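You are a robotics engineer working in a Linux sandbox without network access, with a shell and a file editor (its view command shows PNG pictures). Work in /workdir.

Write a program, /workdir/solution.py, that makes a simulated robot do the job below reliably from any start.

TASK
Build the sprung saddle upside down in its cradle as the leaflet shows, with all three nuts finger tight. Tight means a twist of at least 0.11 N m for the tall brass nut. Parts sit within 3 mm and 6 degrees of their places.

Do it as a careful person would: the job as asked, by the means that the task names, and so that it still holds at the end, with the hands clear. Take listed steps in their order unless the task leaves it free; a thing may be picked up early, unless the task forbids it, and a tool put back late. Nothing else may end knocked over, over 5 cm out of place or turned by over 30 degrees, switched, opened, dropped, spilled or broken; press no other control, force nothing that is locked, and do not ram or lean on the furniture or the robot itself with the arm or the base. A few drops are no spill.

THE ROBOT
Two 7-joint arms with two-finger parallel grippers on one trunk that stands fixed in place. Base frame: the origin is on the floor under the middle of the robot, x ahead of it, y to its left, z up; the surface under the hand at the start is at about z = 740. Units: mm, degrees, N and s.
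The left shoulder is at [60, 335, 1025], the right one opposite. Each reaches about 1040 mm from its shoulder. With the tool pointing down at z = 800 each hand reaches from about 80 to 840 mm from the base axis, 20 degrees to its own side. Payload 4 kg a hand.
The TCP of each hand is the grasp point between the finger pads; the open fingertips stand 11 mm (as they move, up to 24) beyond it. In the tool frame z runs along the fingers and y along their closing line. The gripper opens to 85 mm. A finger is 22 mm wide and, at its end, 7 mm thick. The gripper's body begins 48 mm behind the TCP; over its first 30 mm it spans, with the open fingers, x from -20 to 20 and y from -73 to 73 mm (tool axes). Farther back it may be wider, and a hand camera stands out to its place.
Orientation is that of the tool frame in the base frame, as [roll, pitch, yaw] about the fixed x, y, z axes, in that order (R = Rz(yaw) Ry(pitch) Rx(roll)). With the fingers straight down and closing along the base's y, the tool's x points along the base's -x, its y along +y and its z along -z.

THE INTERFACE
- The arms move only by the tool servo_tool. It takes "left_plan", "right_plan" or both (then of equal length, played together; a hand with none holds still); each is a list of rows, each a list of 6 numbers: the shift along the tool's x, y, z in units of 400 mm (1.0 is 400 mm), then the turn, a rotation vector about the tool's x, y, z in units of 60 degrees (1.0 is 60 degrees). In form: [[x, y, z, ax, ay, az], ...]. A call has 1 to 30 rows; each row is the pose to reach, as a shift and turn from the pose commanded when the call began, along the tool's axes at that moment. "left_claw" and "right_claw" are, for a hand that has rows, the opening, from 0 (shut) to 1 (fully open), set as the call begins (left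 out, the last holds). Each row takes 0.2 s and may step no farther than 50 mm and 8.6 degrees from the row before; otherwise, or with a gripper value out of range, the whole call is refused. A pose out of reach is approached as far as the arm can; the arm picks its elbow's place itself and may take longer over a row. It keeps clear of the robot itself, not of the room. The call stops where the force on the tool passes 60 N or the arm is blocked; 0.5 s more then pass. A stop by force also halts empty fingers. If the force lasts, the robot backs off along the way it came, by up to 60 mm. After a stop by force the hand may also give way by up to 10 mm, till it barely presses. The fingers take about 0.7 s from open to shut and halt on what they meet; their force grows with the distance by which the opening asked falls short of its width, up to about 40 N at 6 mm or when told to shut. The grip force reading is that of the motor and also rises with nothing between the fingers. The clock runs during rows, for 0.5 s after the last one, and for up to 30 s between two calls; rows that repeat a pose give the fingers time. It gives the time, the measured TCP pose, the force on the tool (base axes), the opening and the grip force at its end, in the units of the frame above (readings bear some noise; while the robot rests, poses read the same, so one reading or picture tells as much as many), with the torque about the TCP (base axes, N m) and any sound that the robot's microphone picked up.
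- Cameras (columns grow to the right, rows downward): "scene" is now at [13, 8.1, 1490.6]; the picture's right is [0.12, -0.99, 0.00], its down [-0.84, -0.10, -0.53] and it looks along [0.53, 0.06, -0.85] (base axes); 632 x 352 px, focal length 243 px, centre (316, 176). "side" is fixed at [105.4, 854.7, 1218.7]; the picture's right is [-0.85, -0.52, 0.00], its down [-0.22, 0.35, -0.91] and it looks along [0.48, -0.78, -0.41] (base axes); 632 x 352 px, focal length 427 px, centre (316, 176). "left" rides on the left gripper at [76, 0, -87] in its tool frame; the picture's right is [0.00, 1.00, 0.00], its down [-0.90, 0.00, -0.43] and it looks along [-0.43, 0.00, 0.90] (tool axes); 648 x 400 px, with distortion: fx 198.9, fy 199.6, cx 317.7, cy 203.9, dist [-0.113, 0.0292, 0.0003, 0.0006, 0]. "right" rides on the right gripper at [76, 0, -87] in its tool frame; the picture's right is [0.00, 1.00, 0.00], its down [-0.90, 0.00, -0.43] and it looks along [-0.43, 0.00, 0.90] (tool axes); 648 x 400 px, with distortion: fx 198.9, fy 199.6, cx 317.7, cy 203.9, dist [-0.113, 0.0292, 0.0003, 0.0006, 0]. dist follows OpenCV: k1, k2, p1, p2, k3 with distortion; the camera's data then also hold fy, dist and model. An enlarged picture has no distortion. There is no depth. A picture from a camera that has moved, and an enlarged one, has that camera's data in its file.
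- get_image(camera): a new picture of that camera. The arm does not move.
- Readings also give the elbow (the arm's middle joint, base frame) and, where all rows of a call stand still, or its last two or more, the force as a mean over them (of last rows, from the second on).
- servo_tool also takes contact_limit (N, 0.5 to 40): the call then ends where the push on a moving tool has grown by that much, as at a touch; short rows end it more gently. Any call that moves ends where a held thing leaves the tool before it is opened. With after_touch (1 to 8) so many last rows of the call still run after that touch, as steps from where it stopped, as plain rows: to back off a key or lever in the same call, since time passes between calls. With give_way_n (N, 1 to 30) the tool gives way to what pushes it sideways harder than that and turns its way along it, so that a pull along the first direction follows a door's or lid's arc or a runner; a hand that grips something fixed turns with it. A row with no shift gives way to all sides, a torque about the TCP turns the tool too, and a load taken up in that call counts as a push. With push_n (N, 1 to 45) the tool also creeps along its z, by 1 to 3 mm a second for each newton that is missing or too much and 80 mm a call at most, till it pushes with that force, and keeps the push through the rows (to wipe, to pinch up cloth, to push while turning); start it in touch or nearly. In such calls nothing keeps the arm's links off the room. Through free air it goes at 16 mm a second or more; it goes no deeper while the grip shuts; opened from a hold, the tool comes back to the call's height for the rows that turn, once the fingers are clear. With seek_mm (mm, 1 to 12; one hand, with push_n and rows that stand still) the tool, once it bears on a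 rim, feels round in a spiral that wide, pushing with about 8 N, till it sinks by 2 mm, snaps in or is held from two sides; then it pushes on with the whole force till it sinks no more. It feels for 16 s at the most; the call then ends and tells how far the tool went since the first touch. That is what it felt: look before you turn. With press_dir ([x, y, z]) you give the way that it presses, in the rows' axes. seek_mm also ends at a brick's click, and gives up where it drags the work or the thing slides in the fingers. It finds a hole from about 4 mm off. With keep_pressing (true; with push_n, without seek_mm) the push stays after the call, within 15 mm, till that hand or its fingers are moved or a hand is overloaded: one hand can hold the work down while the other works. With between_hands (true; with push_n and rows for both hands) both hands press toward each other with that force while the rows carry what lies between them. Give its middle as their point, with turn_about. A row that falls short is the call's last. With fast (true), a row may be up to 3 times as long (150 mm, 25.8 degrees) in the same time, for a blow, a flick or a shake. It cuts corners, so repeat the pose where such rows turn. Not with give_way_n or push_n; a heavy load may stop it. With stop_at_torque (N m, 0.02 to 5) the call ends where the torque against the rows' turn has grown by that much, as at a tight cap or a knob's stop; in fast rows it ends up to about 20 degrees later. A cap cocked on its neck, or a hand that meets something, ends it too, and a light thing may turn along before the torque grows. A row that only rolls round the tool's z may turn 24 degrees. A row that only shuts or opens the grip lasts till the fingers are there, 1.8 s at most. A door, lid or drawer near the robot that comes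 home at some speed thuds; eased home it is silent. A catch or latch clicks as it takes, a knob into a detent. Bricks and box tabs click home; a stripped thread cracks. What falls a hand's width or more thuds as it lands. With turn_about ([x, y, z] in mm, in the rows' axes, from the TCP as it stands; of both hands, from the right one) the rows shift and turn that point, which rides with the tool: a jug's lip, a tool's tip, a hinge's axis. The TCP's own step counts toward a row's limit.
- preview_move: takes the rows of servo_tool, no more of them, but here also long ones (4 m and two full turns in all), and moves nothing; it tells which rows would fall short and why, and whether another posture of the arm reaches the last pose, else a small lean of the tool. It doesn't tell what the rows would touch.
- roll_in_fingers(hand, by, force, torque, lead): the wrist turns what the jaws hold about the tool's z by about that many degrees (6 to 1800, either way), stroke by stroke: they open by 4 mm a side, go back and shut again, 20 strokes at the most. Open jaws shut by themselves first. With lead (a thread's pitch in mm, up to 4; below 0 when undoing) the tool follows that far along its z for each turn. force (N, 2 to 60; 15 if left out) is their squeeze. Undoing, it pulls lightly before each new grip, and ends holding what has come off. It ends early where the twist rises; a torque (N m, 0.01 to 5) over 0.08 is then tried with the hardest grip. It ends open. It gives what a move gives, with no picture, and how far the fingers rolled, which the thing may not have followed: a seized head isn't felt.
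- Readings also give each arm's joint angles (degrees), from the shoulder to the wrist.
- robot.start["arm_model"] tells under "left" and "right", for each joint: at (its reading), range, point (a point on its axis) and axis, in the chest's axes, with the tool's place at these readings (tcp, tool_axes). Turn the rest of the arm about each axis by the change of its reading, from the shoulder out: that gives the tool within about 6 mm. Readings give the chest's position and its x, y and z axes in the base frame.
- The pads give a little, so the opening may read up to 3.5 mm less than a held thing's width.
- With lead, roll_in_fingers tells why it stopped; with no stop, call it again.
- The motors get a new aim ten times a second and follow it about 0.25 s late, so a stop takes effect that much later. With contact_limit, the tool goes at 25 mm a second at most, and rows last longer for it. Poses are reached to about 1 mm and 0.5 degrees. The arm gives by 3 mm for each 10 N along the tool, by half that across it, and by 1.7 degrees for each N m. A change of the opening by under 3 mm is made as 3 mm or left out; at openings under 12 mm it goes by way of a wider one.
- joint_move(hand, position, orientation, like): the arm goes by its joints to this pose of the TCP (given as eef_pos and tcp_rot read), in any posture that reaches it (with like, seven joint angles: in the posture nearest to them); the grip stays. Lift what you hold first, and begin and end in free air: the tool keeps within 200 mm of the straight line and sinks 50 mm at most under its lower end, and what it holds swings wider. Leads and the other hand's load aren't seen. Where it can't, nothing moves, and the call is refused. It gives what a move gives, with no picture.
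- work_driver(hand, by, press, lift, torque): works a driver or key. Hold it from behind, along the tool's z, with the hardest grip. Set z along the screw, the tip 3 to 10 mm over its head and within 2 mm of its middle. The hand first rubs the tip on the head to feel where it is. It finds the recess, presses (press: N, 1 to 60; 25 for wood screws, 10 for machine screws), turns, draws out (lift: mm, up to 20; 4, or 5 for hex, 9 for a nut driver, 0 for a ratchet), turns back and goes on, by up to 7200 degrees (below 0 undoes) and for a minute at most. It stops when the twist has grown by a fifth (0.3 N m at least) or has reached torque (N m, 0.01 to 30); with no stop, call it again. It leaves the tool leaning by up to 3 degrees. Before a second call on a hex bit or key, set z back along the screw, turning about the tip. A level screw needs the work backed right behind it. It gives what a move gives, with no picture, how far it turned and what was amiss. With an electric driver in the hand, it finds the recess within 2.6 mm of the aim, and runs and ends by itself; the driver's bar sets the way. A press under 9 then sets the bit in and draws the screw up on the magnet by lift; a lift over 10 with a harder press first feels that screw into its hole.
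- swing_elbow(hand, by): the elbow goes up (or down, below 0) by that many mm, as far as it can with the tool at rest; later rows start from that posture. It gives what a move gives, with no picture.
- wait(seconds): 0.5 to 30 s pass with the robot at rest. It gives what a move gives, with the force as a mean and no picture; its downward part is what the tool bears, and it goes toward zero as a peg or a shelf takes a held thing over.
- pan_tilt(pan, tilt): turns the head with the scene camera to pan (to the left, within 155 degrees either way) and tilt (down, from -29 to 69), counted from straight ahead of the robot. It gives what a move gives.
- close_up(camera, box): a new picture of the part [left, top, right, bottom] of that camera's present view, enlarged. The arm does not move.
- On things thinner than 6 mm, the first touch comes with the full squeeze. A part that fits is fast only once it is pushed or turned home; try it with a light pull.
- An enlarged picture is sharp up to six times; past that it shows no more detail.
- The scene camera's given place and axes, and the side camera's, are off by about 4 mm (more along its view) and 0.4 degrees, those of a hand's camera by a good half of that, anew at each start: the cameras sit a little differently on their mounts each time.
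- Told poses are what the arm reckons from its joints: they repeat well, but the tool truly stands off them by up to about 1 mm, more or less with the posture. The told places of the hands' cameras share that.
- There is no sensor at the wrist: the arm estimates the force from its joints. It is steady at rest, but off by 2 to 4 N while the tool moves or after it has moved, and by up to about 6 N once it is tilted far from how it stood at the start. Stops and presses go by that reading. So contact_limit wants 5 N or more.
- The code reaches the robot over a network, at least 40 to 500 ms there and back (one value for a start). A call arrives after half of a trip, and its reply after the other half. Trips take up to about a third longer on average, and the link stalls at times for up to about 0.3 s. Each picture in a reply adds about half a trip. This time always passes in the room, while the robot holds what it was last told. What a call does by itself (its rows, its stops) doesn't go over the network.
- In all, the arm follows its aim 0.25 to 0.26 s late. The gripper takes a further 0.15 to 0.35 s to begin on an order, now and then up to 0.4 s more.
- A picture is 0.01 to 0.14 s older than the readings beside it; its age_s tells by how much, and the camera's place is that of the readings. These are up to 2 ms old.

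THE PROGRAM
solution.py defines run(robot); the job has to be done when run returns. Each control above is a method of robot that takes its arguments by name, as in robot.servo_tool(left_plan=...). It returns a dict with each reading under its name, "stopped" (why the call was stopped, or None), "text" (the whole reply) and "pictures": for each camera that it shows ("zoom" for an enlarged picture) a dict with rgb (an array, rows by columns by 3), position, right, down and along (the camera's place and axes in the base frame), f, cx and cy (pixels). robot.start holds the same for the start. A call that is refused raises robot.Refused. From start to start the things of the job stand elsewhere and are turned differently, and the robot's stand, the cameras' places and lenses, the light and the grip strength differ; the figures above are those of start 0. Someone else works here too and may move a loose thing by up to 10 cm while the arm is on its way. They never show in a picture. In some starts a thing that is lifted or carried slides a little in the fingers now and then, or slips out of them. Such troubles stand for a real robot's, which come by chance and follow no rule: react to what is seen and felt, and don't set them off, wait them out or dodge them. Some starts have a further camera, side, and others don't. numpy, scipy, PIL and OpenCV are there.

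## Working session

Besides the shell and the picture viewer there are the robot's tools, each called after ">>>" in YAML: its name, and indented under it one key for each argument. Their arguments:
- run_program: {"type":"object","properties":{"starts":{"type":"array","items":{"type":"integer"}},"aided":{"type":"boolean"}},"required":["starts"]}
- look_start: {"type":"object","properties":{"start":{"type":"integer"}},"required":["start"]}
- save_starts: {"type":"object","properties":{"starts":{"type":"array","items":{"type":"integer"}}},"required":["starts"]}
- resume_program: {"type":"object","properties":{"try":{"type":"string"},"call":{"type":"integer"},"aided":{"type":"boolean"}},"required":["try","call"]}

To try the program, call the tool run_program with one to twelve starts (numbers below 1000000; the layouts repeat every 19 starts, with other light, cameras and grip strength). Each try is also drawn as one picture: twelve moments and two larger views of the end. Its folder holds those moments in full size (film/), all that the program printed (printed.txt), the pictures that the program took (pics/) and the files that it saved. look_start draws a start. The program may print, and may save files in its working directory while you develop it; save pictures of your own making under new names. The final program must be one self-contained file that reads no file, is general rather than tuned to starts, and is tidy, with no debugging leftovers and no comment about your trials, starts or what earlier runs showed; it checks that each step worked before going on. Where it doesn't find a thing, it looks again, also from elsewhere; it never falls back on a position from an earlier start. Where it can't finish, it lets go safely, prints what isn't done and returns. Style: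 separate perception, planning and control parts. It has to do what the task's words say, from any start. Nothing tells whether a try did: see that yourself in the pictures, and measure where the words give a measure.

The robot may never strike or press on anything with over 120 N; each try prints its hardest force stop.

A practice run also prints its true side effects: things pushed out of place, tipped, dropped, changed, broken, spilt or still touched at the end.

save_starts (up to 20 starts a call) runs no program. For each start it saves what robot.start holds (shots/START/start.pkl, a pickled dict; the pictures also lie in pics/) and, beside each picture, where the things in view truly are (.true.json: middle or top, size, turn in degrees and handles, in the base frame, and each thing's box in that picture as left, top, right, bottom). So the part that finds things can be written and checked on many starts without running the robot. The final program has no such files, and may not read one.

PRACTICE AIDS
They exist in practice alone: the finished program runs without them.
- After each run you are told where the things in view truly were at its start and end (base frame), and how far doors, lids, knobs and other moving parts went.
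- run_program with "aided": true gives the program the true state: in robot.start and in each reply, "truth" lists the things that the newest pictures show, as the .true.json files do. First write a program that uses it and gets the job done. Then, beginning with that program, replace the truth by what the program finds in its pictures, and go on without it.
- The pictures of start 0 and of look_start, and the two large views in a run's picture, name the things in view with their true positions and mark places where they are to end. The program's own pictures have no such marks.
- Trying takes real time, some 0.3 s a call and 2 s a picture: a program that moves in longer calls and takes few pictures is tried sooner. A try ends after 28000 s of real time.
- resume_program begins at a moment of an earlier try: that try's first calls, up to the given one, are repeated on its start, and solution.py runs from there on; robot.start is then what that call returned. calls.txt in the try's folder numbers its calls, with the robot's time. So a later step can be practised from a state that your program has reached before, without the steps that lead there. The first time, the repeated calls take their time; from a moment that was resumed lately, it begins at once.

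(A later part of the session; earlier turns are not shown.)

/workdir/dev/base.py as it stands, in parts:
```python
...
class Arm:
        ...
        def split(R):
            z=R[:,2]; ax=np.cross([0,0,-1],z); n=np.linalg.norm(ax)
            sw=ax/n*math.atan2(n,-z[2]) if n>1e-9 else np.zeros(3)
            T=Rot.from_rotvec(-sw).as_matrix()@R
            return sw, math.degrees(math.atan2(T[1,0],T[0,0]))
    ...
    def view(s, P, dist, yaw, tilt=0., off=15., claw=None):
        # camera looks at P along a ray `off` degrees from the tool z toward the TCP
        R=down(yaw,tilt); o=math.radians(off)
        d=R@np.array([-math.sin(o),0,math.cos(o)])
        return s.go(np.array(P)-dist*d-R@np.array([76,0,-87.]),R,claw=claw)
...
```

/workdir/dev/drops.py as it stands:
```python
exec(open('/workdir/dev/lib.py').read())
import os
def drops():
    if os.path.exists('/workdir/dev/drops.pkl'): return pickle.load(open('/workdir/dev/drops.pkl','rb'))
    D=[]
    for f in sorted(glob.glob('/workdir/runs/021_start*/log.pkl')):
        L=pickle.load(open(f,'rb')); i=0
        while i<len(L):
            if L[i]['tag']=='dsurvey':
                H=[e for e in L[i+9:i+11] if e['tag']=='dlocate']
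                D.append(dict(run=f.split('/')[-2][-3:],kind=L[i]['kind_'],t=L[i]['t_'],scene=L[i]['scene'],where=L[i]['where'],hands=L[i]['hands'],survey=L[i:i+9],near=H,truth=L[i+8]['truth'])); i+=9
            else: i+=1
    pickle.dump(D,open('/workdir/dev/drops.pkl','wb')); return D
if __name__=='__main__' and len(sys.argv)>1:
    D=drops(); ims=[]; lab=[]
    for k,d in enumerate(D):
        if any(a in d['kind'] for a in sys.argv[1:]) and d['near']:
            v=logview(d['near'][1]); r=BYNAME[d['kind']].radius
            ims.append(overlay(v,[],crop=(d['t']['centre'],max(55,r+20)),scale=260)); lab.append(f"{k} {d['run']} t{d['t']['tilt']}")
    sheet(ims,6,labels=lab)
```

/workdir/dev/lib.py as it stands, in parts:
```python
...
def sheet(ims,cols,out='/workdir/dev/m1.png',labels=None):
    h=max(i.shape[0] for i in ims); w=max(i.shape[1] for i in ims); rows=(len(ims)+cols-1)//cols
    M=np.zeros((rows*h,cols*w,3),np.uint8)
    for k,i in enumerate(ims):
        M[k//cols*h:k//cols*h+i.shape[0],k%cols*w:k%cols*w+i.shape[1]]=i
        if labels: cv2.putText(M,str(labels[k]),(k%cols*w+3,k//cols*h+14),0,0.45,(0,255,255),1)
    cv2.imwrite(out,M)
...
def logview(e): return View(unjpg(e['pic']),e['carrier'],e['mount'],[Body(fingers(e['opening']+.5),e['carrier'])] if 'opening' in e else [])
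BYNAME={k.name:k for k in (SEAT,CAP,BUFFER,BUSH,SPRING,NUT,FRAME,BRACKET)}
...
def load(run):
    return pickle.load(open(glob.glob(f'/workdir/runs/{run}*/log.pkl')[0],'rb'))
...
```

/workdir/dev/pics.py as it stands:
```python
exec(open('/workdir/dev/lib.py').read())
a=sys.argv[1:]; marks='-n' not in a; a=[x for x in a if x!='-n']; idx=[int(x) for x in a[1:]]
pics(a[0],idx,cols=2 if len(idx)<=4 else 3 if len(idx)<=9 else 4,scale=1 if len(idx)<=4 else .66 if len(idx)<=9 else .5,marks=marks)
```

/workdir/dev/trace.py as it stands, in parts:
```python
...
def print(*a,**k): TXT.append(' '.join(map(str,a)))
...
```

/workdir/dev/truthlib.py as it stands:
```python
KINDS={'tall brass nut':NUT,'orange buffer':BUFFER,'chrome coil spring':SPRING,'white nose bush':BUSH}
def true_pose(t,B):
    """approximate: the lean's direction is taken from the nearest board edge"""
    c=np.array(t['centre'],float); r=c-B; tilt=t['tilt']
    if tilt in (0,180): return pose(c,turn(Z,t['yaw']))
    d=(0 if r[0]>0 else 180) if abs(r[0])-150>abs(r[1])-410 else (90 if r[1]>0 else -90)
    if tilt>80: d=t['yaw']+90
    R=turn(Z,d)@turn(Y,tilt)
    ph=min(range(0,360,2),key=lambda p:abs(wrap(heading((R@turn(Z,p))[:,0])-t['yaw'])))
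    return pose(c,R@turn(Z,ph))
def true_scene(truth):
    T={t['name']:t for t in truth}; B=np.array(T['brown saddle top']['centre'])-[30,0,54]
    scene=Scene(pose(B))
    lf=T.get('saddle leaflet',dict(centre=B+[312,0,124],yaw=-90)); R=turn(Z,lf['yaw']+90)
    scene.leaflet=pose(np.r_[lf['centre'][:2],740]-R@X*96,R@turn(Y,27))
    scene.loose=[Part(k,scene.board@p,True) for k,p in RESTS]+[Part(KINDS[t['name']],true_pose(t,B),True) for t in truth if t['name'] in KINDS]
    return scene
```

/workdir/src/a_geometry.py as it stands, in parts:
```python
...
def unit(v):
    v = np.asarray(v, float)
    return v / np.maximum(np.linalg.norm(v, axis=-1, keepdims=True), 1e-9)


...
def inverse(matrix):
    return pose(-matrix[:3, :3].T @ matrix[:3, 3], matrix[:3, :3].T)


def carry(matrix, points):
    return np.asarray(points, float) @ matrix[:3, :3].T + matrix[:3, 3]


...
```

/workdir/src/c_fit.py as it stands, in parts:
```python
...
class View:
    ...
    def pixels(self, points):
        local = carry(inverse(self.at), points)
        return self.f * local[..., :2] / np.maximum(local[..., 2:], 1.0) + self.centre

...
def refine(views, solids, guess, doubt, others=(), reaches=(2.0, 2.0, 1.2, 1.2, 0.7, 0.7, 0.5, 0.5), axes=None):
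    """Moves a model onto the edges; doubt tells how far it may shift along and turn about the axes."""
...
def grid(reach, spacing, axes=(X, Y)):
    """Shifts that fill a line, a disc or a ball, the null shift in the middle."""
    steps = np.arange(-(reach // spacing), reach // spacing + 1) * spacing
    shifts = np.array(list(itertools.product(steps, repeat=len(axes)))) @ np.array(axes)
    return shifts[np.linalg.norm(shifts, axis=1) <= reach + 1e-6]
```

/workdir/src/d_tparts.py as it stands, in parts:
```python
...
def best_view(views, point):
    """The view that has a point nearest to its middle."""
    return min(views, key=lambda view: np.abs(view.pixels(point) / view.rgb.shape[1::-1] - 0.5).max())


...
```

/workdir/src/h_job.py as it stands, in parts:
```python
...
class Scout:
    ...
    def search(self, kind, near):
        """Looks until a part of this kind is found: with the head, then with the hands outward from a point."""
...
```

View /workdir/dev/m1.png

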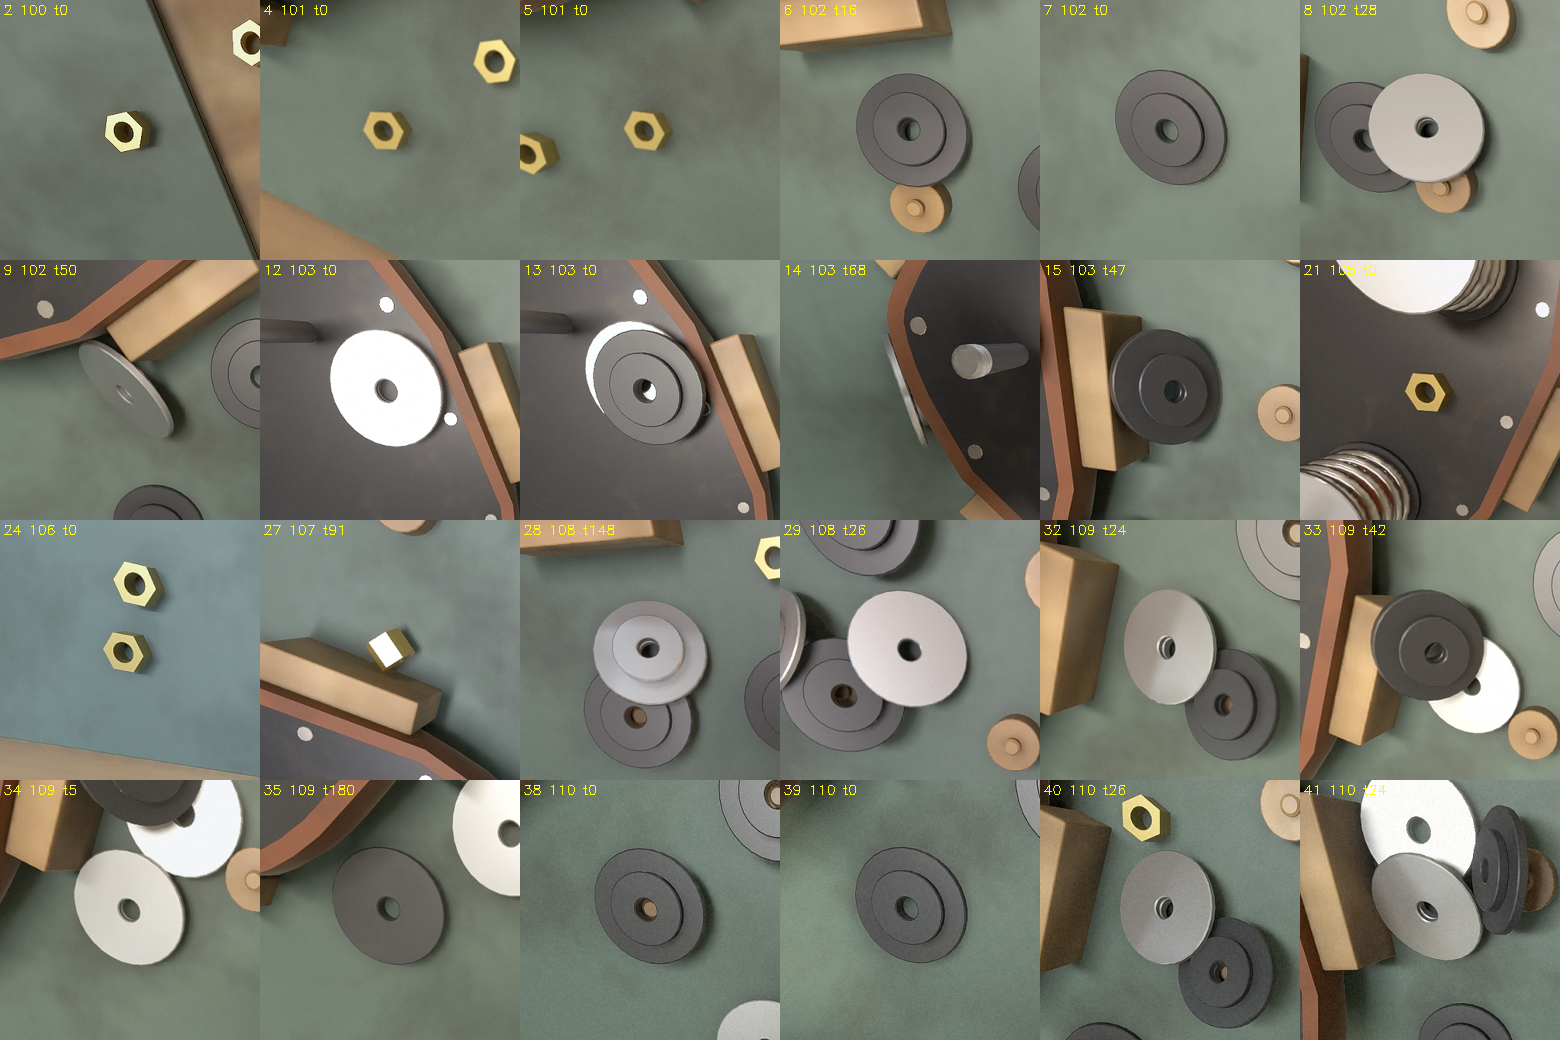

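```bash
cd /workdir/dev; cat > t15.py <<'E'
sys_argv=__import__('sys').argv; __name__='x'
exec(open('/workdir/dev/drops.py').read())
D=drops(); ims=[]; lab=[]
for k in map(int,sys_argv[1:]):
    a,b=D[k-1],D[k]; c=np.array(b['t']['centre'],float)
    V=[logview(e) for e in b['survey'][:8]]; i=V.index(best_view(V,c)); v=V[i]; u=logview(a['survey'][i])
    t=[np.log(cv2.GaussianBlur(x.rgb.astype(np.float32),(0,0),1.5)+20) for x in (u,v)]
    d=t[1]-t[0]; m=np.median(d,(0,1)); d=np.abs(d-m).max(2); print(k,b['kind'],m,np.median(d),np.percentile(d,[90,99]))
    im=np.vstack([v.rgb[:,:,::-1],cv2.cvtColor((d*700).clip(0,255).astype(np.uint8),cv2.COLOR_GRAY2BGR)])
    cv2.circle(im,tuple(v.pixels(c).astype(int).tolist()),4,(255,0,255),1)
    ims.append(cv2.resize(im,None,fx=.62,fy=.62,interpolation=cv2.INTER_AREA)); lab.append(k)
sheet(ims,4,labels=lab)
E
python3 t15.py 9 13 14 17 20 26 27 36
```

```text
9 spring cap [0. 0. 0.] 0.008756638 [0.02 0.24]
13 spring seat [-0. -0. -0.] 0.008327007 [0.02 0.88]
14 spring cap [ 0. -0. -0.] 0.008897781 [0.02 0.17]
17 rail frame [-0. -0. -0.] 0.00904417 [0.1  0.73]
20 reflector bracket [0. 0. 0.] 0.006909132 [0.04 0.94]
26 reflector bracket [0. 0. 0.] 0.0038208961 [0.01 0.19]
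27 nut [0. 0. 0.] 0.004228115 [0.01 0.04]
36 reflector bracket [0. 0. 0.] 0.005398035 [0.04 0.78]
```

View /workdir/dev/m1.png

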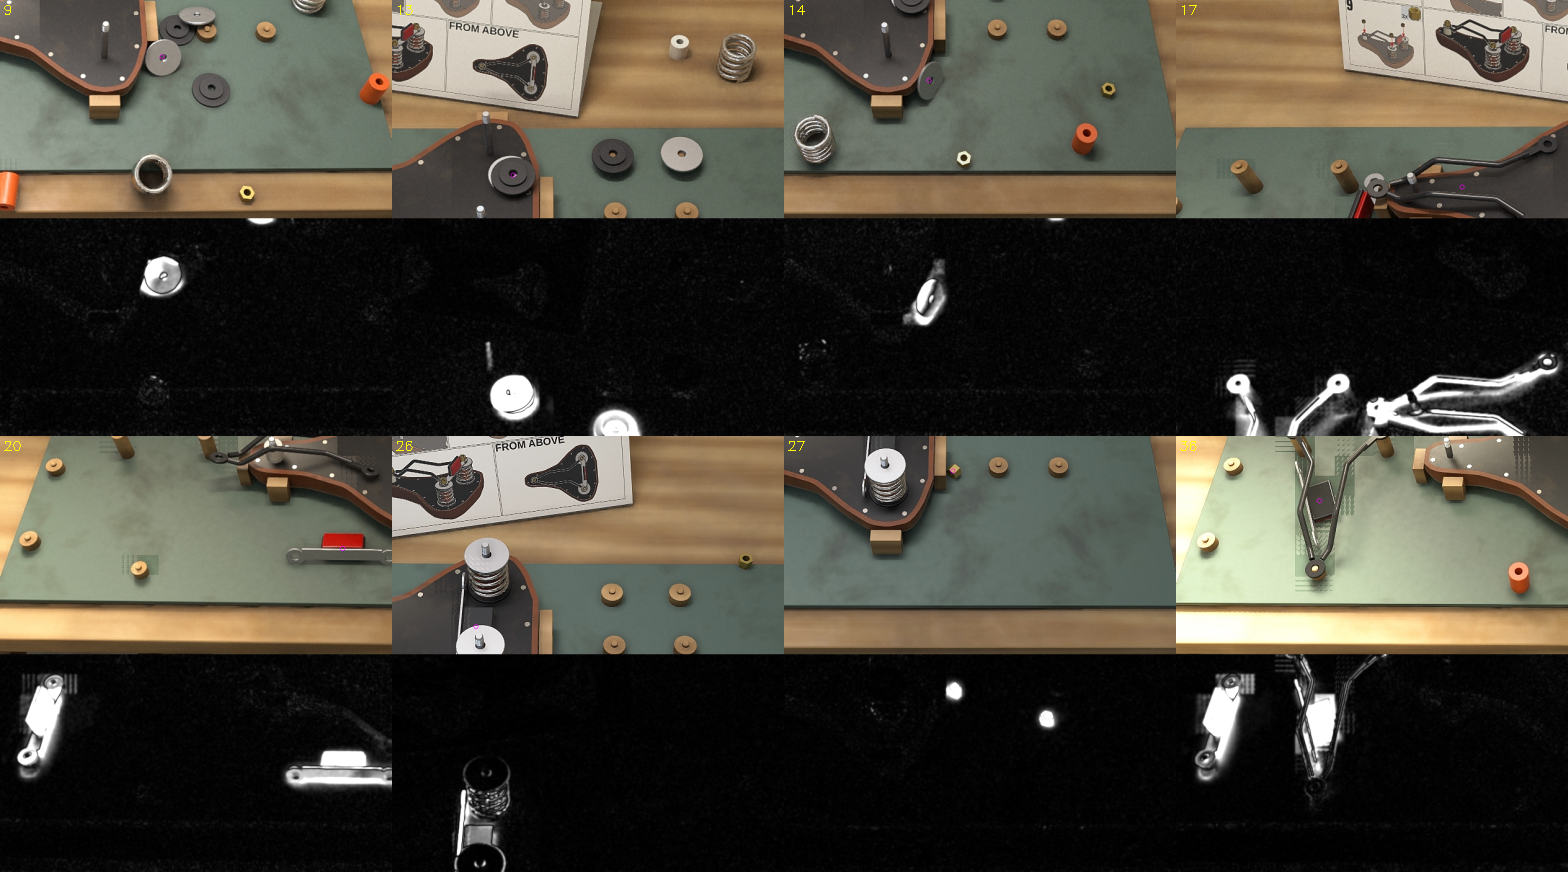

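```bash
cd /workdir; grep -B16 -m1 'HITCH' runs/021_start111/trace.txt | cut -c1-260; echo; grep -B5 -A3 -m1 'HITCH' runs/021_start101/trace.txt | cut -c1-230;  grep -m1 'spot ' runs/021_start101/trace.txt; echo; grep -A14 'HITCH.*left the tool' runs/021_start104/trace.txt | cut -c1-200 | grep -v 'TRUTH ALL'
```

```text
 419.9   held 0.43 [ 0.09 -0.02  0.  ] [ 0.    0.37 -0.  ] w 44.4 | true [-0.25  0.49  0.43] tilt 0 # 69
 427.4   held 0.43 [-0.    0.05  0.01] [-0.    0.04  0.  ] w 44.4 | true [0.13 0.38 0.44] tilt 1 # 70
 427.4   studs 0.70 [-0.09 -0.65 -0.  ] # 71
 434.4   lowered [ 0.54 -0.07  0.32] [-0.3 -1.3  4.6]
 442.0   fitted spring cap 0.66 [ 0.61 -0.06 -0.09] | true [ 0.47  0.46 -0.05] tilt 0 # 72
 449.3   locate nose bush 0.64 [  69. -359.   11.] moved [ 0.9   0.45 -0.28] tilt 0 colour [0.87, 0.63] | true [-0.14 -0.44  0.07] tilt 0 # 73
 449.3 -- plan_fitting nose bush on the nose stud [  69. -359.   11.] right cost 5.1 lean 10/10 drop 0 to [28. 95. 73.]
 453.4   again 0.64 [-0.15 -0.53 -0.  ] | true [0.01 0.09 0.07] tilt 0 # 75
 461.1   held 0.50 [-0.06  0.03 -0.01] [ 0.   -0.88  0.  ] w 21.6 | true [0.07 0.5  0.07] tilt 0 # 76
 471.3   held 0.41 [ 0.58  0.07 -3.29] [ 0.   -0.33  0.  ] w 21.1 | true [-0.97  0.16 -2.97] tilt 0 # 77
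 471.3   studs 0.77 [ 0.64 -0.18  0.  ] # 78
 488.4    * servo_tool {'push_n': 8, 'seek_mm': 3} -> stopped in row 2 (right hand): it sank and bears again, or is held from two sides; the commanded pose is now the measured one [28. 96. 72.] z 821.1 F [0.2, -1.2, 1.0] w 21.1 ['the right tool went since the 
 498.8    * servo_tool {'push_n': 8, 'seek_mm': 3} -> stopped in row 2 (right hand): it sank and bears again, or is held from two sides; the commanded pose is now the measured one [27. 97. 72.] z 821.1 F [0.9, -0.4, 1.9] w 21.1 ['the right tool went since the 
 505.9    * servo_tool {'push_n': 8, 'seek_mm': 3} -> stopped in row 2 (right hand): it sank and bears again, or is held from two sides; the commanded pose is now the measured one [27. 96. 72.] z 820.8 F [0.4, -0.4, 0.9] w 21.1 ['the right tool went since the 
 514.7    * servo_tool {'push_n': 8, 'seek_mm': 3} -> stopped in row 2 (right hand): it sank and bears again, or is held from two sides; the commanded pose is now the measured one [28. 97. 72.] z 820.8 F [-1.4, -2.7, 1.1] w 21.1 ['the right tool went since the
nose bush on the nose stud: the nose bush does not go down its stud
 514.7 HITCH nose bush on the nose stud the nose bush does not go down its stud [28. 97. 72.] w 21.1

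 416.6   lowered [0.2  0.2  0.44] [ 1.3 -1.5  5.2]
 424.3   fitted spring cap 0.61 [ 0.64 -0.01 -0.53] | true [ 0.01 -0.74 -0.27] tilt 0 # 77
 432.6   locate nose bush 0.32 [-180.  341.    5.] moved [7.06 9.03 2.58] tilt 76 colour [0.0, 0.0] | true [ 126.71 -803.49   -3.09] tilt 0 # 78
 432.6 -- plan_standing nose bush on the nose stud [-180.  341.    5.] None
nose bush on the nose stud: the fingers cannot get at the nose bush
 432.6 HITCH nose bush on the nose stud the fingers cannot get at the nose bush [-194.  230.  139.] w 50.4
 441.4 board_again 0.67 [ 0.86 -0.42  0.04 -0.   -0.    0.01] # 80
 441.4 TRUTH ALL [('seat', [-24, -79, 43], 0), ('buffer', [85, -79, 65], 0), ('spring', [85, -79, 66], 0), ('cap', [-25, -79, 88], 0), ('seat', [85, -79, 43], 0), ('buffer', [-25, -79, 65], 0), ('spring', [-25, -78, 66], 0), ('cap
 441.4 spot frame[ 62. 245.  44.] bracket[-21. 385.  12.] bush[-187.  344.    2.] nut[-121. -319.    6.] nut[ -47. -173.    6.] nut[-168. -187.   -2.] # 81
  56.7 spot seat[  31. -210.   16.] seat[ 101. -210.   16.] cap[  31. -285.   15.] cap[ 101. -285.   15.] frame[ 62. 245.  44.] bracket[-21. 385.  12.] spring[ 181. -390.   14.] spring[-153. -402.   19.] buffer[  56. -468.    9.] buffer[-103.   18.   18.] bush[-187.  332.    2.] nut[-122. -319.    6.] nut[ -48. -172.    6.] nut[-168. -187.   -2.] # 12

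 278.2 HITCH coil spring on the far rear stud the right arm stopped: stopped in row 7 (right hand): the held thing left the tool; the commanded pose is now the measured one [ -67. -189.  165.] w 31.2
 284.8 board_again 0.65 [-0.03  0.01  0.01  0.01  0.    0.05] # 65
 288.2   fitted coil spring 0.04 [-0.   -0.    3.48] | true [-180.01 -133.69  -43.51] tilt 0 # 66
 291.0   fitted coil spring 0.06 [-0.01 -0.7  -0.19] | true [-180.01 -133.69  -43.51] tilt 0 # 67
 293.9   fitted coil spring 0.05 [-0.    0.7  -2.25] | true [ -70.01 -133.83  -43.57] tilt 0 # 68
 297.5   fitted coil spring 0.06 [0.71 0.   2.15] | true [ -70.01 -133.83  -43.57] tilt 0 # 69
 300.2 spot cap[  30. -285.   15.] cap[ 100. -285.   15.] frame[ 63. 245.  44.] bracket[-20. 385.  12.] spring[ 112. -371.   23.] spring[ -97. -212.   23.] bush[   9. -390.   11.] nut[-141. -348.    6
 300.2 TRUTH [([-95.0, -212.0, 23.0], 0, 133.0), ([116.0, -370.0, 23.0], 0, -75.0)]
stuck the coil spring on the far rear stud has failed too often
 300.2 spot  # 78
 300.2 -- plan_fitting reflector bracket on its studs [-20. 385.  12.] left cost 3.2 lean 0/0 drop 0 to [ 30. -85. 133.]
 307.9   again 0.48 [-0.11  0.53 -0.  ] | true [ 0.56 -0.36 16.95] tilt 0 # 86
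 316.0   held 0.35 [0.56 0.09 0.  ] [ 0.01  0.43 -0.01] w 10.8 | true [-0.01 -1.12 16.95] tilt 0 # 87
 333.6 DROP reflector bracket from [  9. 128. 138.] to [ 11. 174.  17.] 0 -112.0 # 88 [97, 98]
```

```bash
cd /workdir; python3 - <<'E'
import glob,re,numpy as np
n=0
for f in sorted(glob.glob('runs/02[01]_start*/'))+sorted(glob.glob('runs/01[6-9]_start*/')):
    import os
    p=f+'trace.txt' if os.path.exists(f+'trace.txt') else f+'printed.txt'
    kind=''
    for l in open(p):
        if '-- plan' in l: kind=' '.join(l.split()[2:5])
        m=re.search(r'held (\S+) \[(.*?)\] \[(.*?)\] w (\S+) \| true \[(.*?)\] tilt (\d+)',l)
        if m:
            n+=1; s=np.array(m[2].split(),float); r=np.array(m[3].split(),float); t=np.array(m[5].split(),float)
            if np.abs(s).max()>1.2 or np.abs(r).max()>2 or float(m[1])<0.28 or (np.abs(t).max()>2 and 'rail' not in kind and 'refl' not in kind): print(f[5:-1],kind,l.strip()[:150])
print(n)
E
cd dev; python3 pics.py 021_start111 76 77
```

```text
020_start0 plan_fitting reflector bracket 451.9   held 0.45 [-0.01  0.08  1.33] [0.01 0.16 0.  ] w 10.9 | true [ 0.38 -0.55 17.97] tilt 0 # 96
020_start1 plan_fitting spring seat 123.2   held 0.53 [-0.47 -0.09 -0.  ] [-0.    2.23  0.  ] w 44.4 | true [ 0.11  0.58 -0.23] tilt 0 # 26
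020_start10 plan_fitting spring cap 440.5   held 0.51 [-0.    0.05  2.22] [ 0.   -0.44 -0.  ] w 44.4 | true [-0.53  0.24  0.56] tilt 0 # 84
020_start10 plan_fitting rail frame 522.0   held 0.53 [-0.   -0.06  1.25] [ 0.   -0.41 -0.  ] w 49.7 | true [  0.34  88.64 -12.04] tilt 0 # 96
020_start10 plan_fitting reflector bracket 557.8   held 0.41 [-0.   -0.03  1.23] [-0.   0.1  0. ] w 10.8 | true [-0.32 -0.02 17.79] tilt 0 # 102
020_start12 plan_standing coil spring 231.5   held 0.28 [ 0.72  0.05 -0.56] [ 0.   -0.02 -0.  ] w 40.5 | true [ 0.93 -2.89 -1.56] tilt 90 # 49
020_start12 plan_standing coil spring 242.7   held 0.31 [-0.18  0.    0.14] [-0.    0.15 -0.  ] w 40.5 | true [ 0.68 -2.06 -2.44] tilt 180 # 50
020_start19 plan_fitting spring cap 334.9   held 0.54 [ 0.32 -0.    0.  ] [ 0.    2.16 -0.  ] w 44.4 | true [-0.71 -0.26  0.19] tilt 0 # 72
020_start19 plan_fitting reflector bracket 572.8   held 0.36 [-0.    0.13  1.3 ] [ 0.    0.37 -0.  ] w 10.9 | true [ 0.   -0.02 18.01] tilt 0 # 130
020_start23 plan_fitting rail frame 553.1   held 0.45 [-0.   -0.07  1.56] [-0.  -0.6  0. ] w 49.5 | true [ -0.17  87.98 -11.41] tilt 0 # 94
020_start3 plan_fitting spring seat 83.0   held 0.52 [-0.56 -0.01  0.  ] [-0.    2.27  0.  ] w 44.3 | true [ 0.22 -0.15 -0.51] tilt 0 # 21
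020_start3 plan_fitting reflector bracket 488.3   held 0.43 [0.   0.07 1.58] [0.   0.23 0.  ] w 10.8 | true [-0.12 -0.42 17.92] tilt 0 # 85
020_start6 plan_fitting coil spring 310.6   held 0.43 [1.41 0.   0.  ] [ 0.   -0.05 -0.  ] w 41.5 | true [-0.65  0.37 -0.49] tilt 0 # 64
020_start6 plan_fitting reflector bracket 480.1   held 0.38 [-0.01  0.04  3.99] [0.01 0.13 0.  ] w 10.9 | true [ 0.05 -0.06 16.71] tilt 1 # 93
020_start7 plan_standing coil spring 356.9   held 0.25 [-2.26 -0.05  0.4 ] [-0.   -0.44  0.  ] w 40.7 | true [ 1.25 -1.43  1.35] tilt 0 # 76
020_start7 plan_standing coil spring 361.6   held 0.27 [-0.   -0.09 -3.13] [ 0.   -0.25  0.  ] w 40.7 | true [ 2.23  0.6  -1.1 ] tilt 10 # 77
020_start7 plan_fitting coil spring 388.0   held 0.36 [ 0.   -0.04  2.5 ] [-0.   -0.74  0.  ] w 41.4 | true [-0.24 -0.56  2.02] tilt 0 # 82
020_start7 plan_fitting rail frame 535.2   held 0.61 [ 0.   -0.14  1.38] [ 0.   -0.33 -0.05] w 49.8 | true [  0.09  87.4  -12.17] tilt 0 # 104
021_start100 plan_standing coil spring 309.4   held 0.37 [0.   0.19 1.53] [-0.    0.35 -0.  ] w 41.6 | true [-0.97  0.22  1.22] tilt 0 # 64
021_start104 plan_standing coil spring 252.1   held 0.25 [-4.45 -0.04  0.85] [-0.    0.51  0.  ] w 40.5 | true [ 3.72 -1.83  2.91] tilt 11 # 61
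021_start104 plan_standing coil spring 257.9   held 0.24 [-0.01 -0.29  3.77] [-0.    0.27 -0.  ] w 40.5 | true [ 3.58 -0.95  7.47] tilt 14 # 62
021_start106 plan_standing coil spring 251.2   held 0.31 [-4.05 -0.02  1.12] [ 0.   -0.39  0.  ] w 41.6 | true [ 0.35 -3.8   1.83] tilt 15 # 63
021_start106 plan_standing coil spring 258.7   held 0.33 [-0.    0.05  1.34] [-0.    0.54 -0.  ] w 41.6 | true [3.15 1.51 4.28] tilt 1 # 64
021_start109 plan_fitting spring seat 125.7   held 0.26 [-0.28 -0.07 -0.  ] [ 0.   -0.23 -0.  ] w 45.6 | true [0.68 2.2  3.64] tilt 24 # 34
021_start111 plan_standing coil spring 300.7   held 0.28 [ 1.56 -0.12  0.11] [ 0.    0.81 -0.  ] w 41.3 | true [-2.06  0.01 -1.68] tilt 18 # 54
021_start111 plan_standing coil spring 305.1   held 0.24 [ 0.21 -0.02  0.94] [-0.    0.35  0.  ] w 41.3 | true [-2.68 -0.11  0.6 ] tilt 1 # 55
021_start111 plan_fitting coil spring 331.7   held 0.32 [ 1.49 -0.12  0.  ] [ 0.    0.19 -0.  ] w 41.5 | true [-1.1   0.29 -0.2 ] tilt 0 # 59
021_start111 plan_fitting coil spring 338.1   held 0.27 [ 0.   -0.06  0.16] [-0.   0.1  0. ] w 41.5 | true [-2.02 -0.86 -0.34] tilt 0 # 60
021_start111 plan_fitting nose bush 471.3   held 0.41 [ 0.58  0.07 -3.29] [ 0.   -0.33  0.  ] w 21.1 | true [-0.97  0.16 -2.97] tilt 0 # 77
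526
```

View /workdir/dev/m1.png

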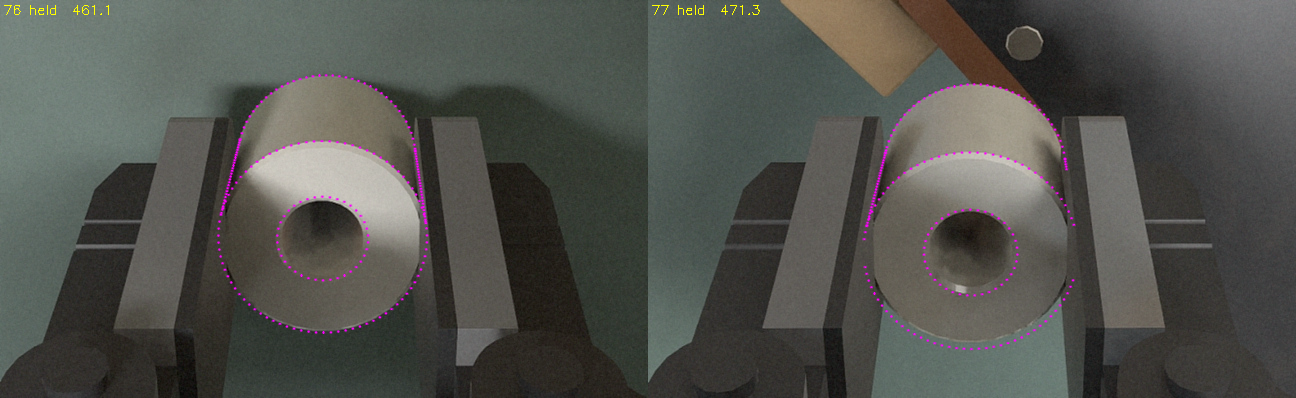

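```bash
cd /workdir/dev; cat > t16.py <<'E'
exec(open('/workdir/dev/lib.py').read())
def free(view,kind,expected,doubt):
    tool=view.carrier[:3,:3]; ray=unit(expected[:3,3]-view.eye); across=unit(np.cross(tool[:,1],ray)); axes=np.column_stack([np.cross(tool[:,1],across),tool[:,1],across])
    rough=search([view],kind.solids,[expected],grid(6,0.5,(across,)))[0]
    return refine([view],kind.solids,rough.at,(doubt,0.3,2,0.05,2,0.05),axes=axes,reaches=(1.5,1.2,0.8,0.8,0.6,0.6,0.5,0.5))
R=collections.defaultdict(list)
for f in sorted(glob.glob('/workdir/runs/02[01]_start*/log.pkl')):
    L=pickle.load(open(f,'rb')); H=[(i,e) for i,e in enumerate(L) if e['tag']=='held']
    for (i,a),(j,b) in zip(H,H[1:]):
        if j!=i+1: continue
        kind=BYNAME[a['kind']]; va,vb=logview(a),logview(b)
        if abs(a['at'][2,2])<0.99: continue
        fa=free(va,kind,a['at'],3); A=inverse(va.carrier)@fa.at
        fb=free(vb,kind,vb.carrier@A,3); B=inverse(vb.carrier)@fb.at
        g=np.array(kind.grip,float); d=carry(B,g)-carry(A,g); bias=(inverse(va.carrier)@fa.at)[:3,3]-(inverse(va.carrier)@a['at'])[:3,3]
        old=carry(inverse(vb.carrier)@b['at'],g)-carry(inverse(va.carrier)@a['at'],g)
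        if np.abs(old).max()>1: print(f.split('/')[-2],j,kind.name,'old',old,'new',d,'%.2f %.2f'%(fa.score,fb.score))
        else: R[kind.name].append(np.r_[d,bias[2]])
    del L
for k,v in R.items(): v=np.array(v); print(k,len(v),'mean',v.mean(0),'sd',v.std(0),'max',np.abs(v).max(0))
E
time python3 t16.py
```

```text
020_start0 96 reflector bracket old [-0.07  0.08  1.33] new [ 0.03  0.11 -0.05] 0.50 0.45
020_start10 84 spring cap old [0.01 0.05 2.22] new [ 0.4 -0.   1.9] 0.45 0.46
020_start10 102 reflector bracket old [-0.04 -0.03  1.23] new [0.24 0.02 0.02] 0.44 0.44
020_start19 130 reflector bracket old [-0.14  0.13  1.3 ] new [0.02 0.09 0.06] 0.43 0.36
020_start2 93 reflector bracket old [-0.02  0.05  1.15] new [ 0.09  0.04 -0.02] 0.47 0.41
020_start3 85 reflector bracket old [-0.09  0.07  1.58] new [ 0.1   0.11 -0.37] 0.54 0.43
020_start6 93 reflector bracket old [-0.06  0.04  3.99] new [0.75 0.12 0.94] 0.44 0.37
020_start7 82 coil spring old [ 0.07 -0.04  2.5 ] new [0.11 0.02 0.01] 0.43 0.38
021_start111 77 nose bush old [ 0.59  0.07 -3.29] new [-1.59 -0.08  0.51] 0.53 0.48
spring seat 36 mean [-0.25  0.    0.25  1.61] sd [0.24 0.04 0.29 0.24] max [0.91 0.13 1.29 2.  ]
buffer 34 mean [-0.29 -0.01  0.35  0.29] sd [0.44 0.05 0.48 0.43] max [1.35 0.16 1.59 1.19]
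coil spring 31 mean [-0.1  -0.02  0.08  0.65] sd [0.32 0.07 0.34 0.57] max [1.18 0.15 0.85 2.03]
spring cap 31 mean [-0.54 -0.02  0.65  1.99] sd [0.32 0.05 0.42 0.41] max [1.05 0.12 1.59 2.97]
nose bush 15 mean [-0.11  0.    0.15  1.46] sd [0.26 0.05 0.32 0.68] max [1.03 0.15 1.24 2.42]
rail frame 10 mean [-0.05 -0.05  0.19  1.16] sd [0.05 0.05 0.12 0.43] max [0.12 0.12 0.39 1.78]
nut 25 mean [ 0.08 -0.05 -0.06 -0.33] sd [0.25 0.1  0.34 0.39] max [0.84 0.23 1.08 1.12]
reflector bracket 3 mean [-0.01  0.12 -0.44  1.65] sd [0.07 0.07 0.28 0.29] max [0.1  0.18 0.83 1.87]
real	1m13.901s
user	1m12.971s
sys	0m0.358s
```

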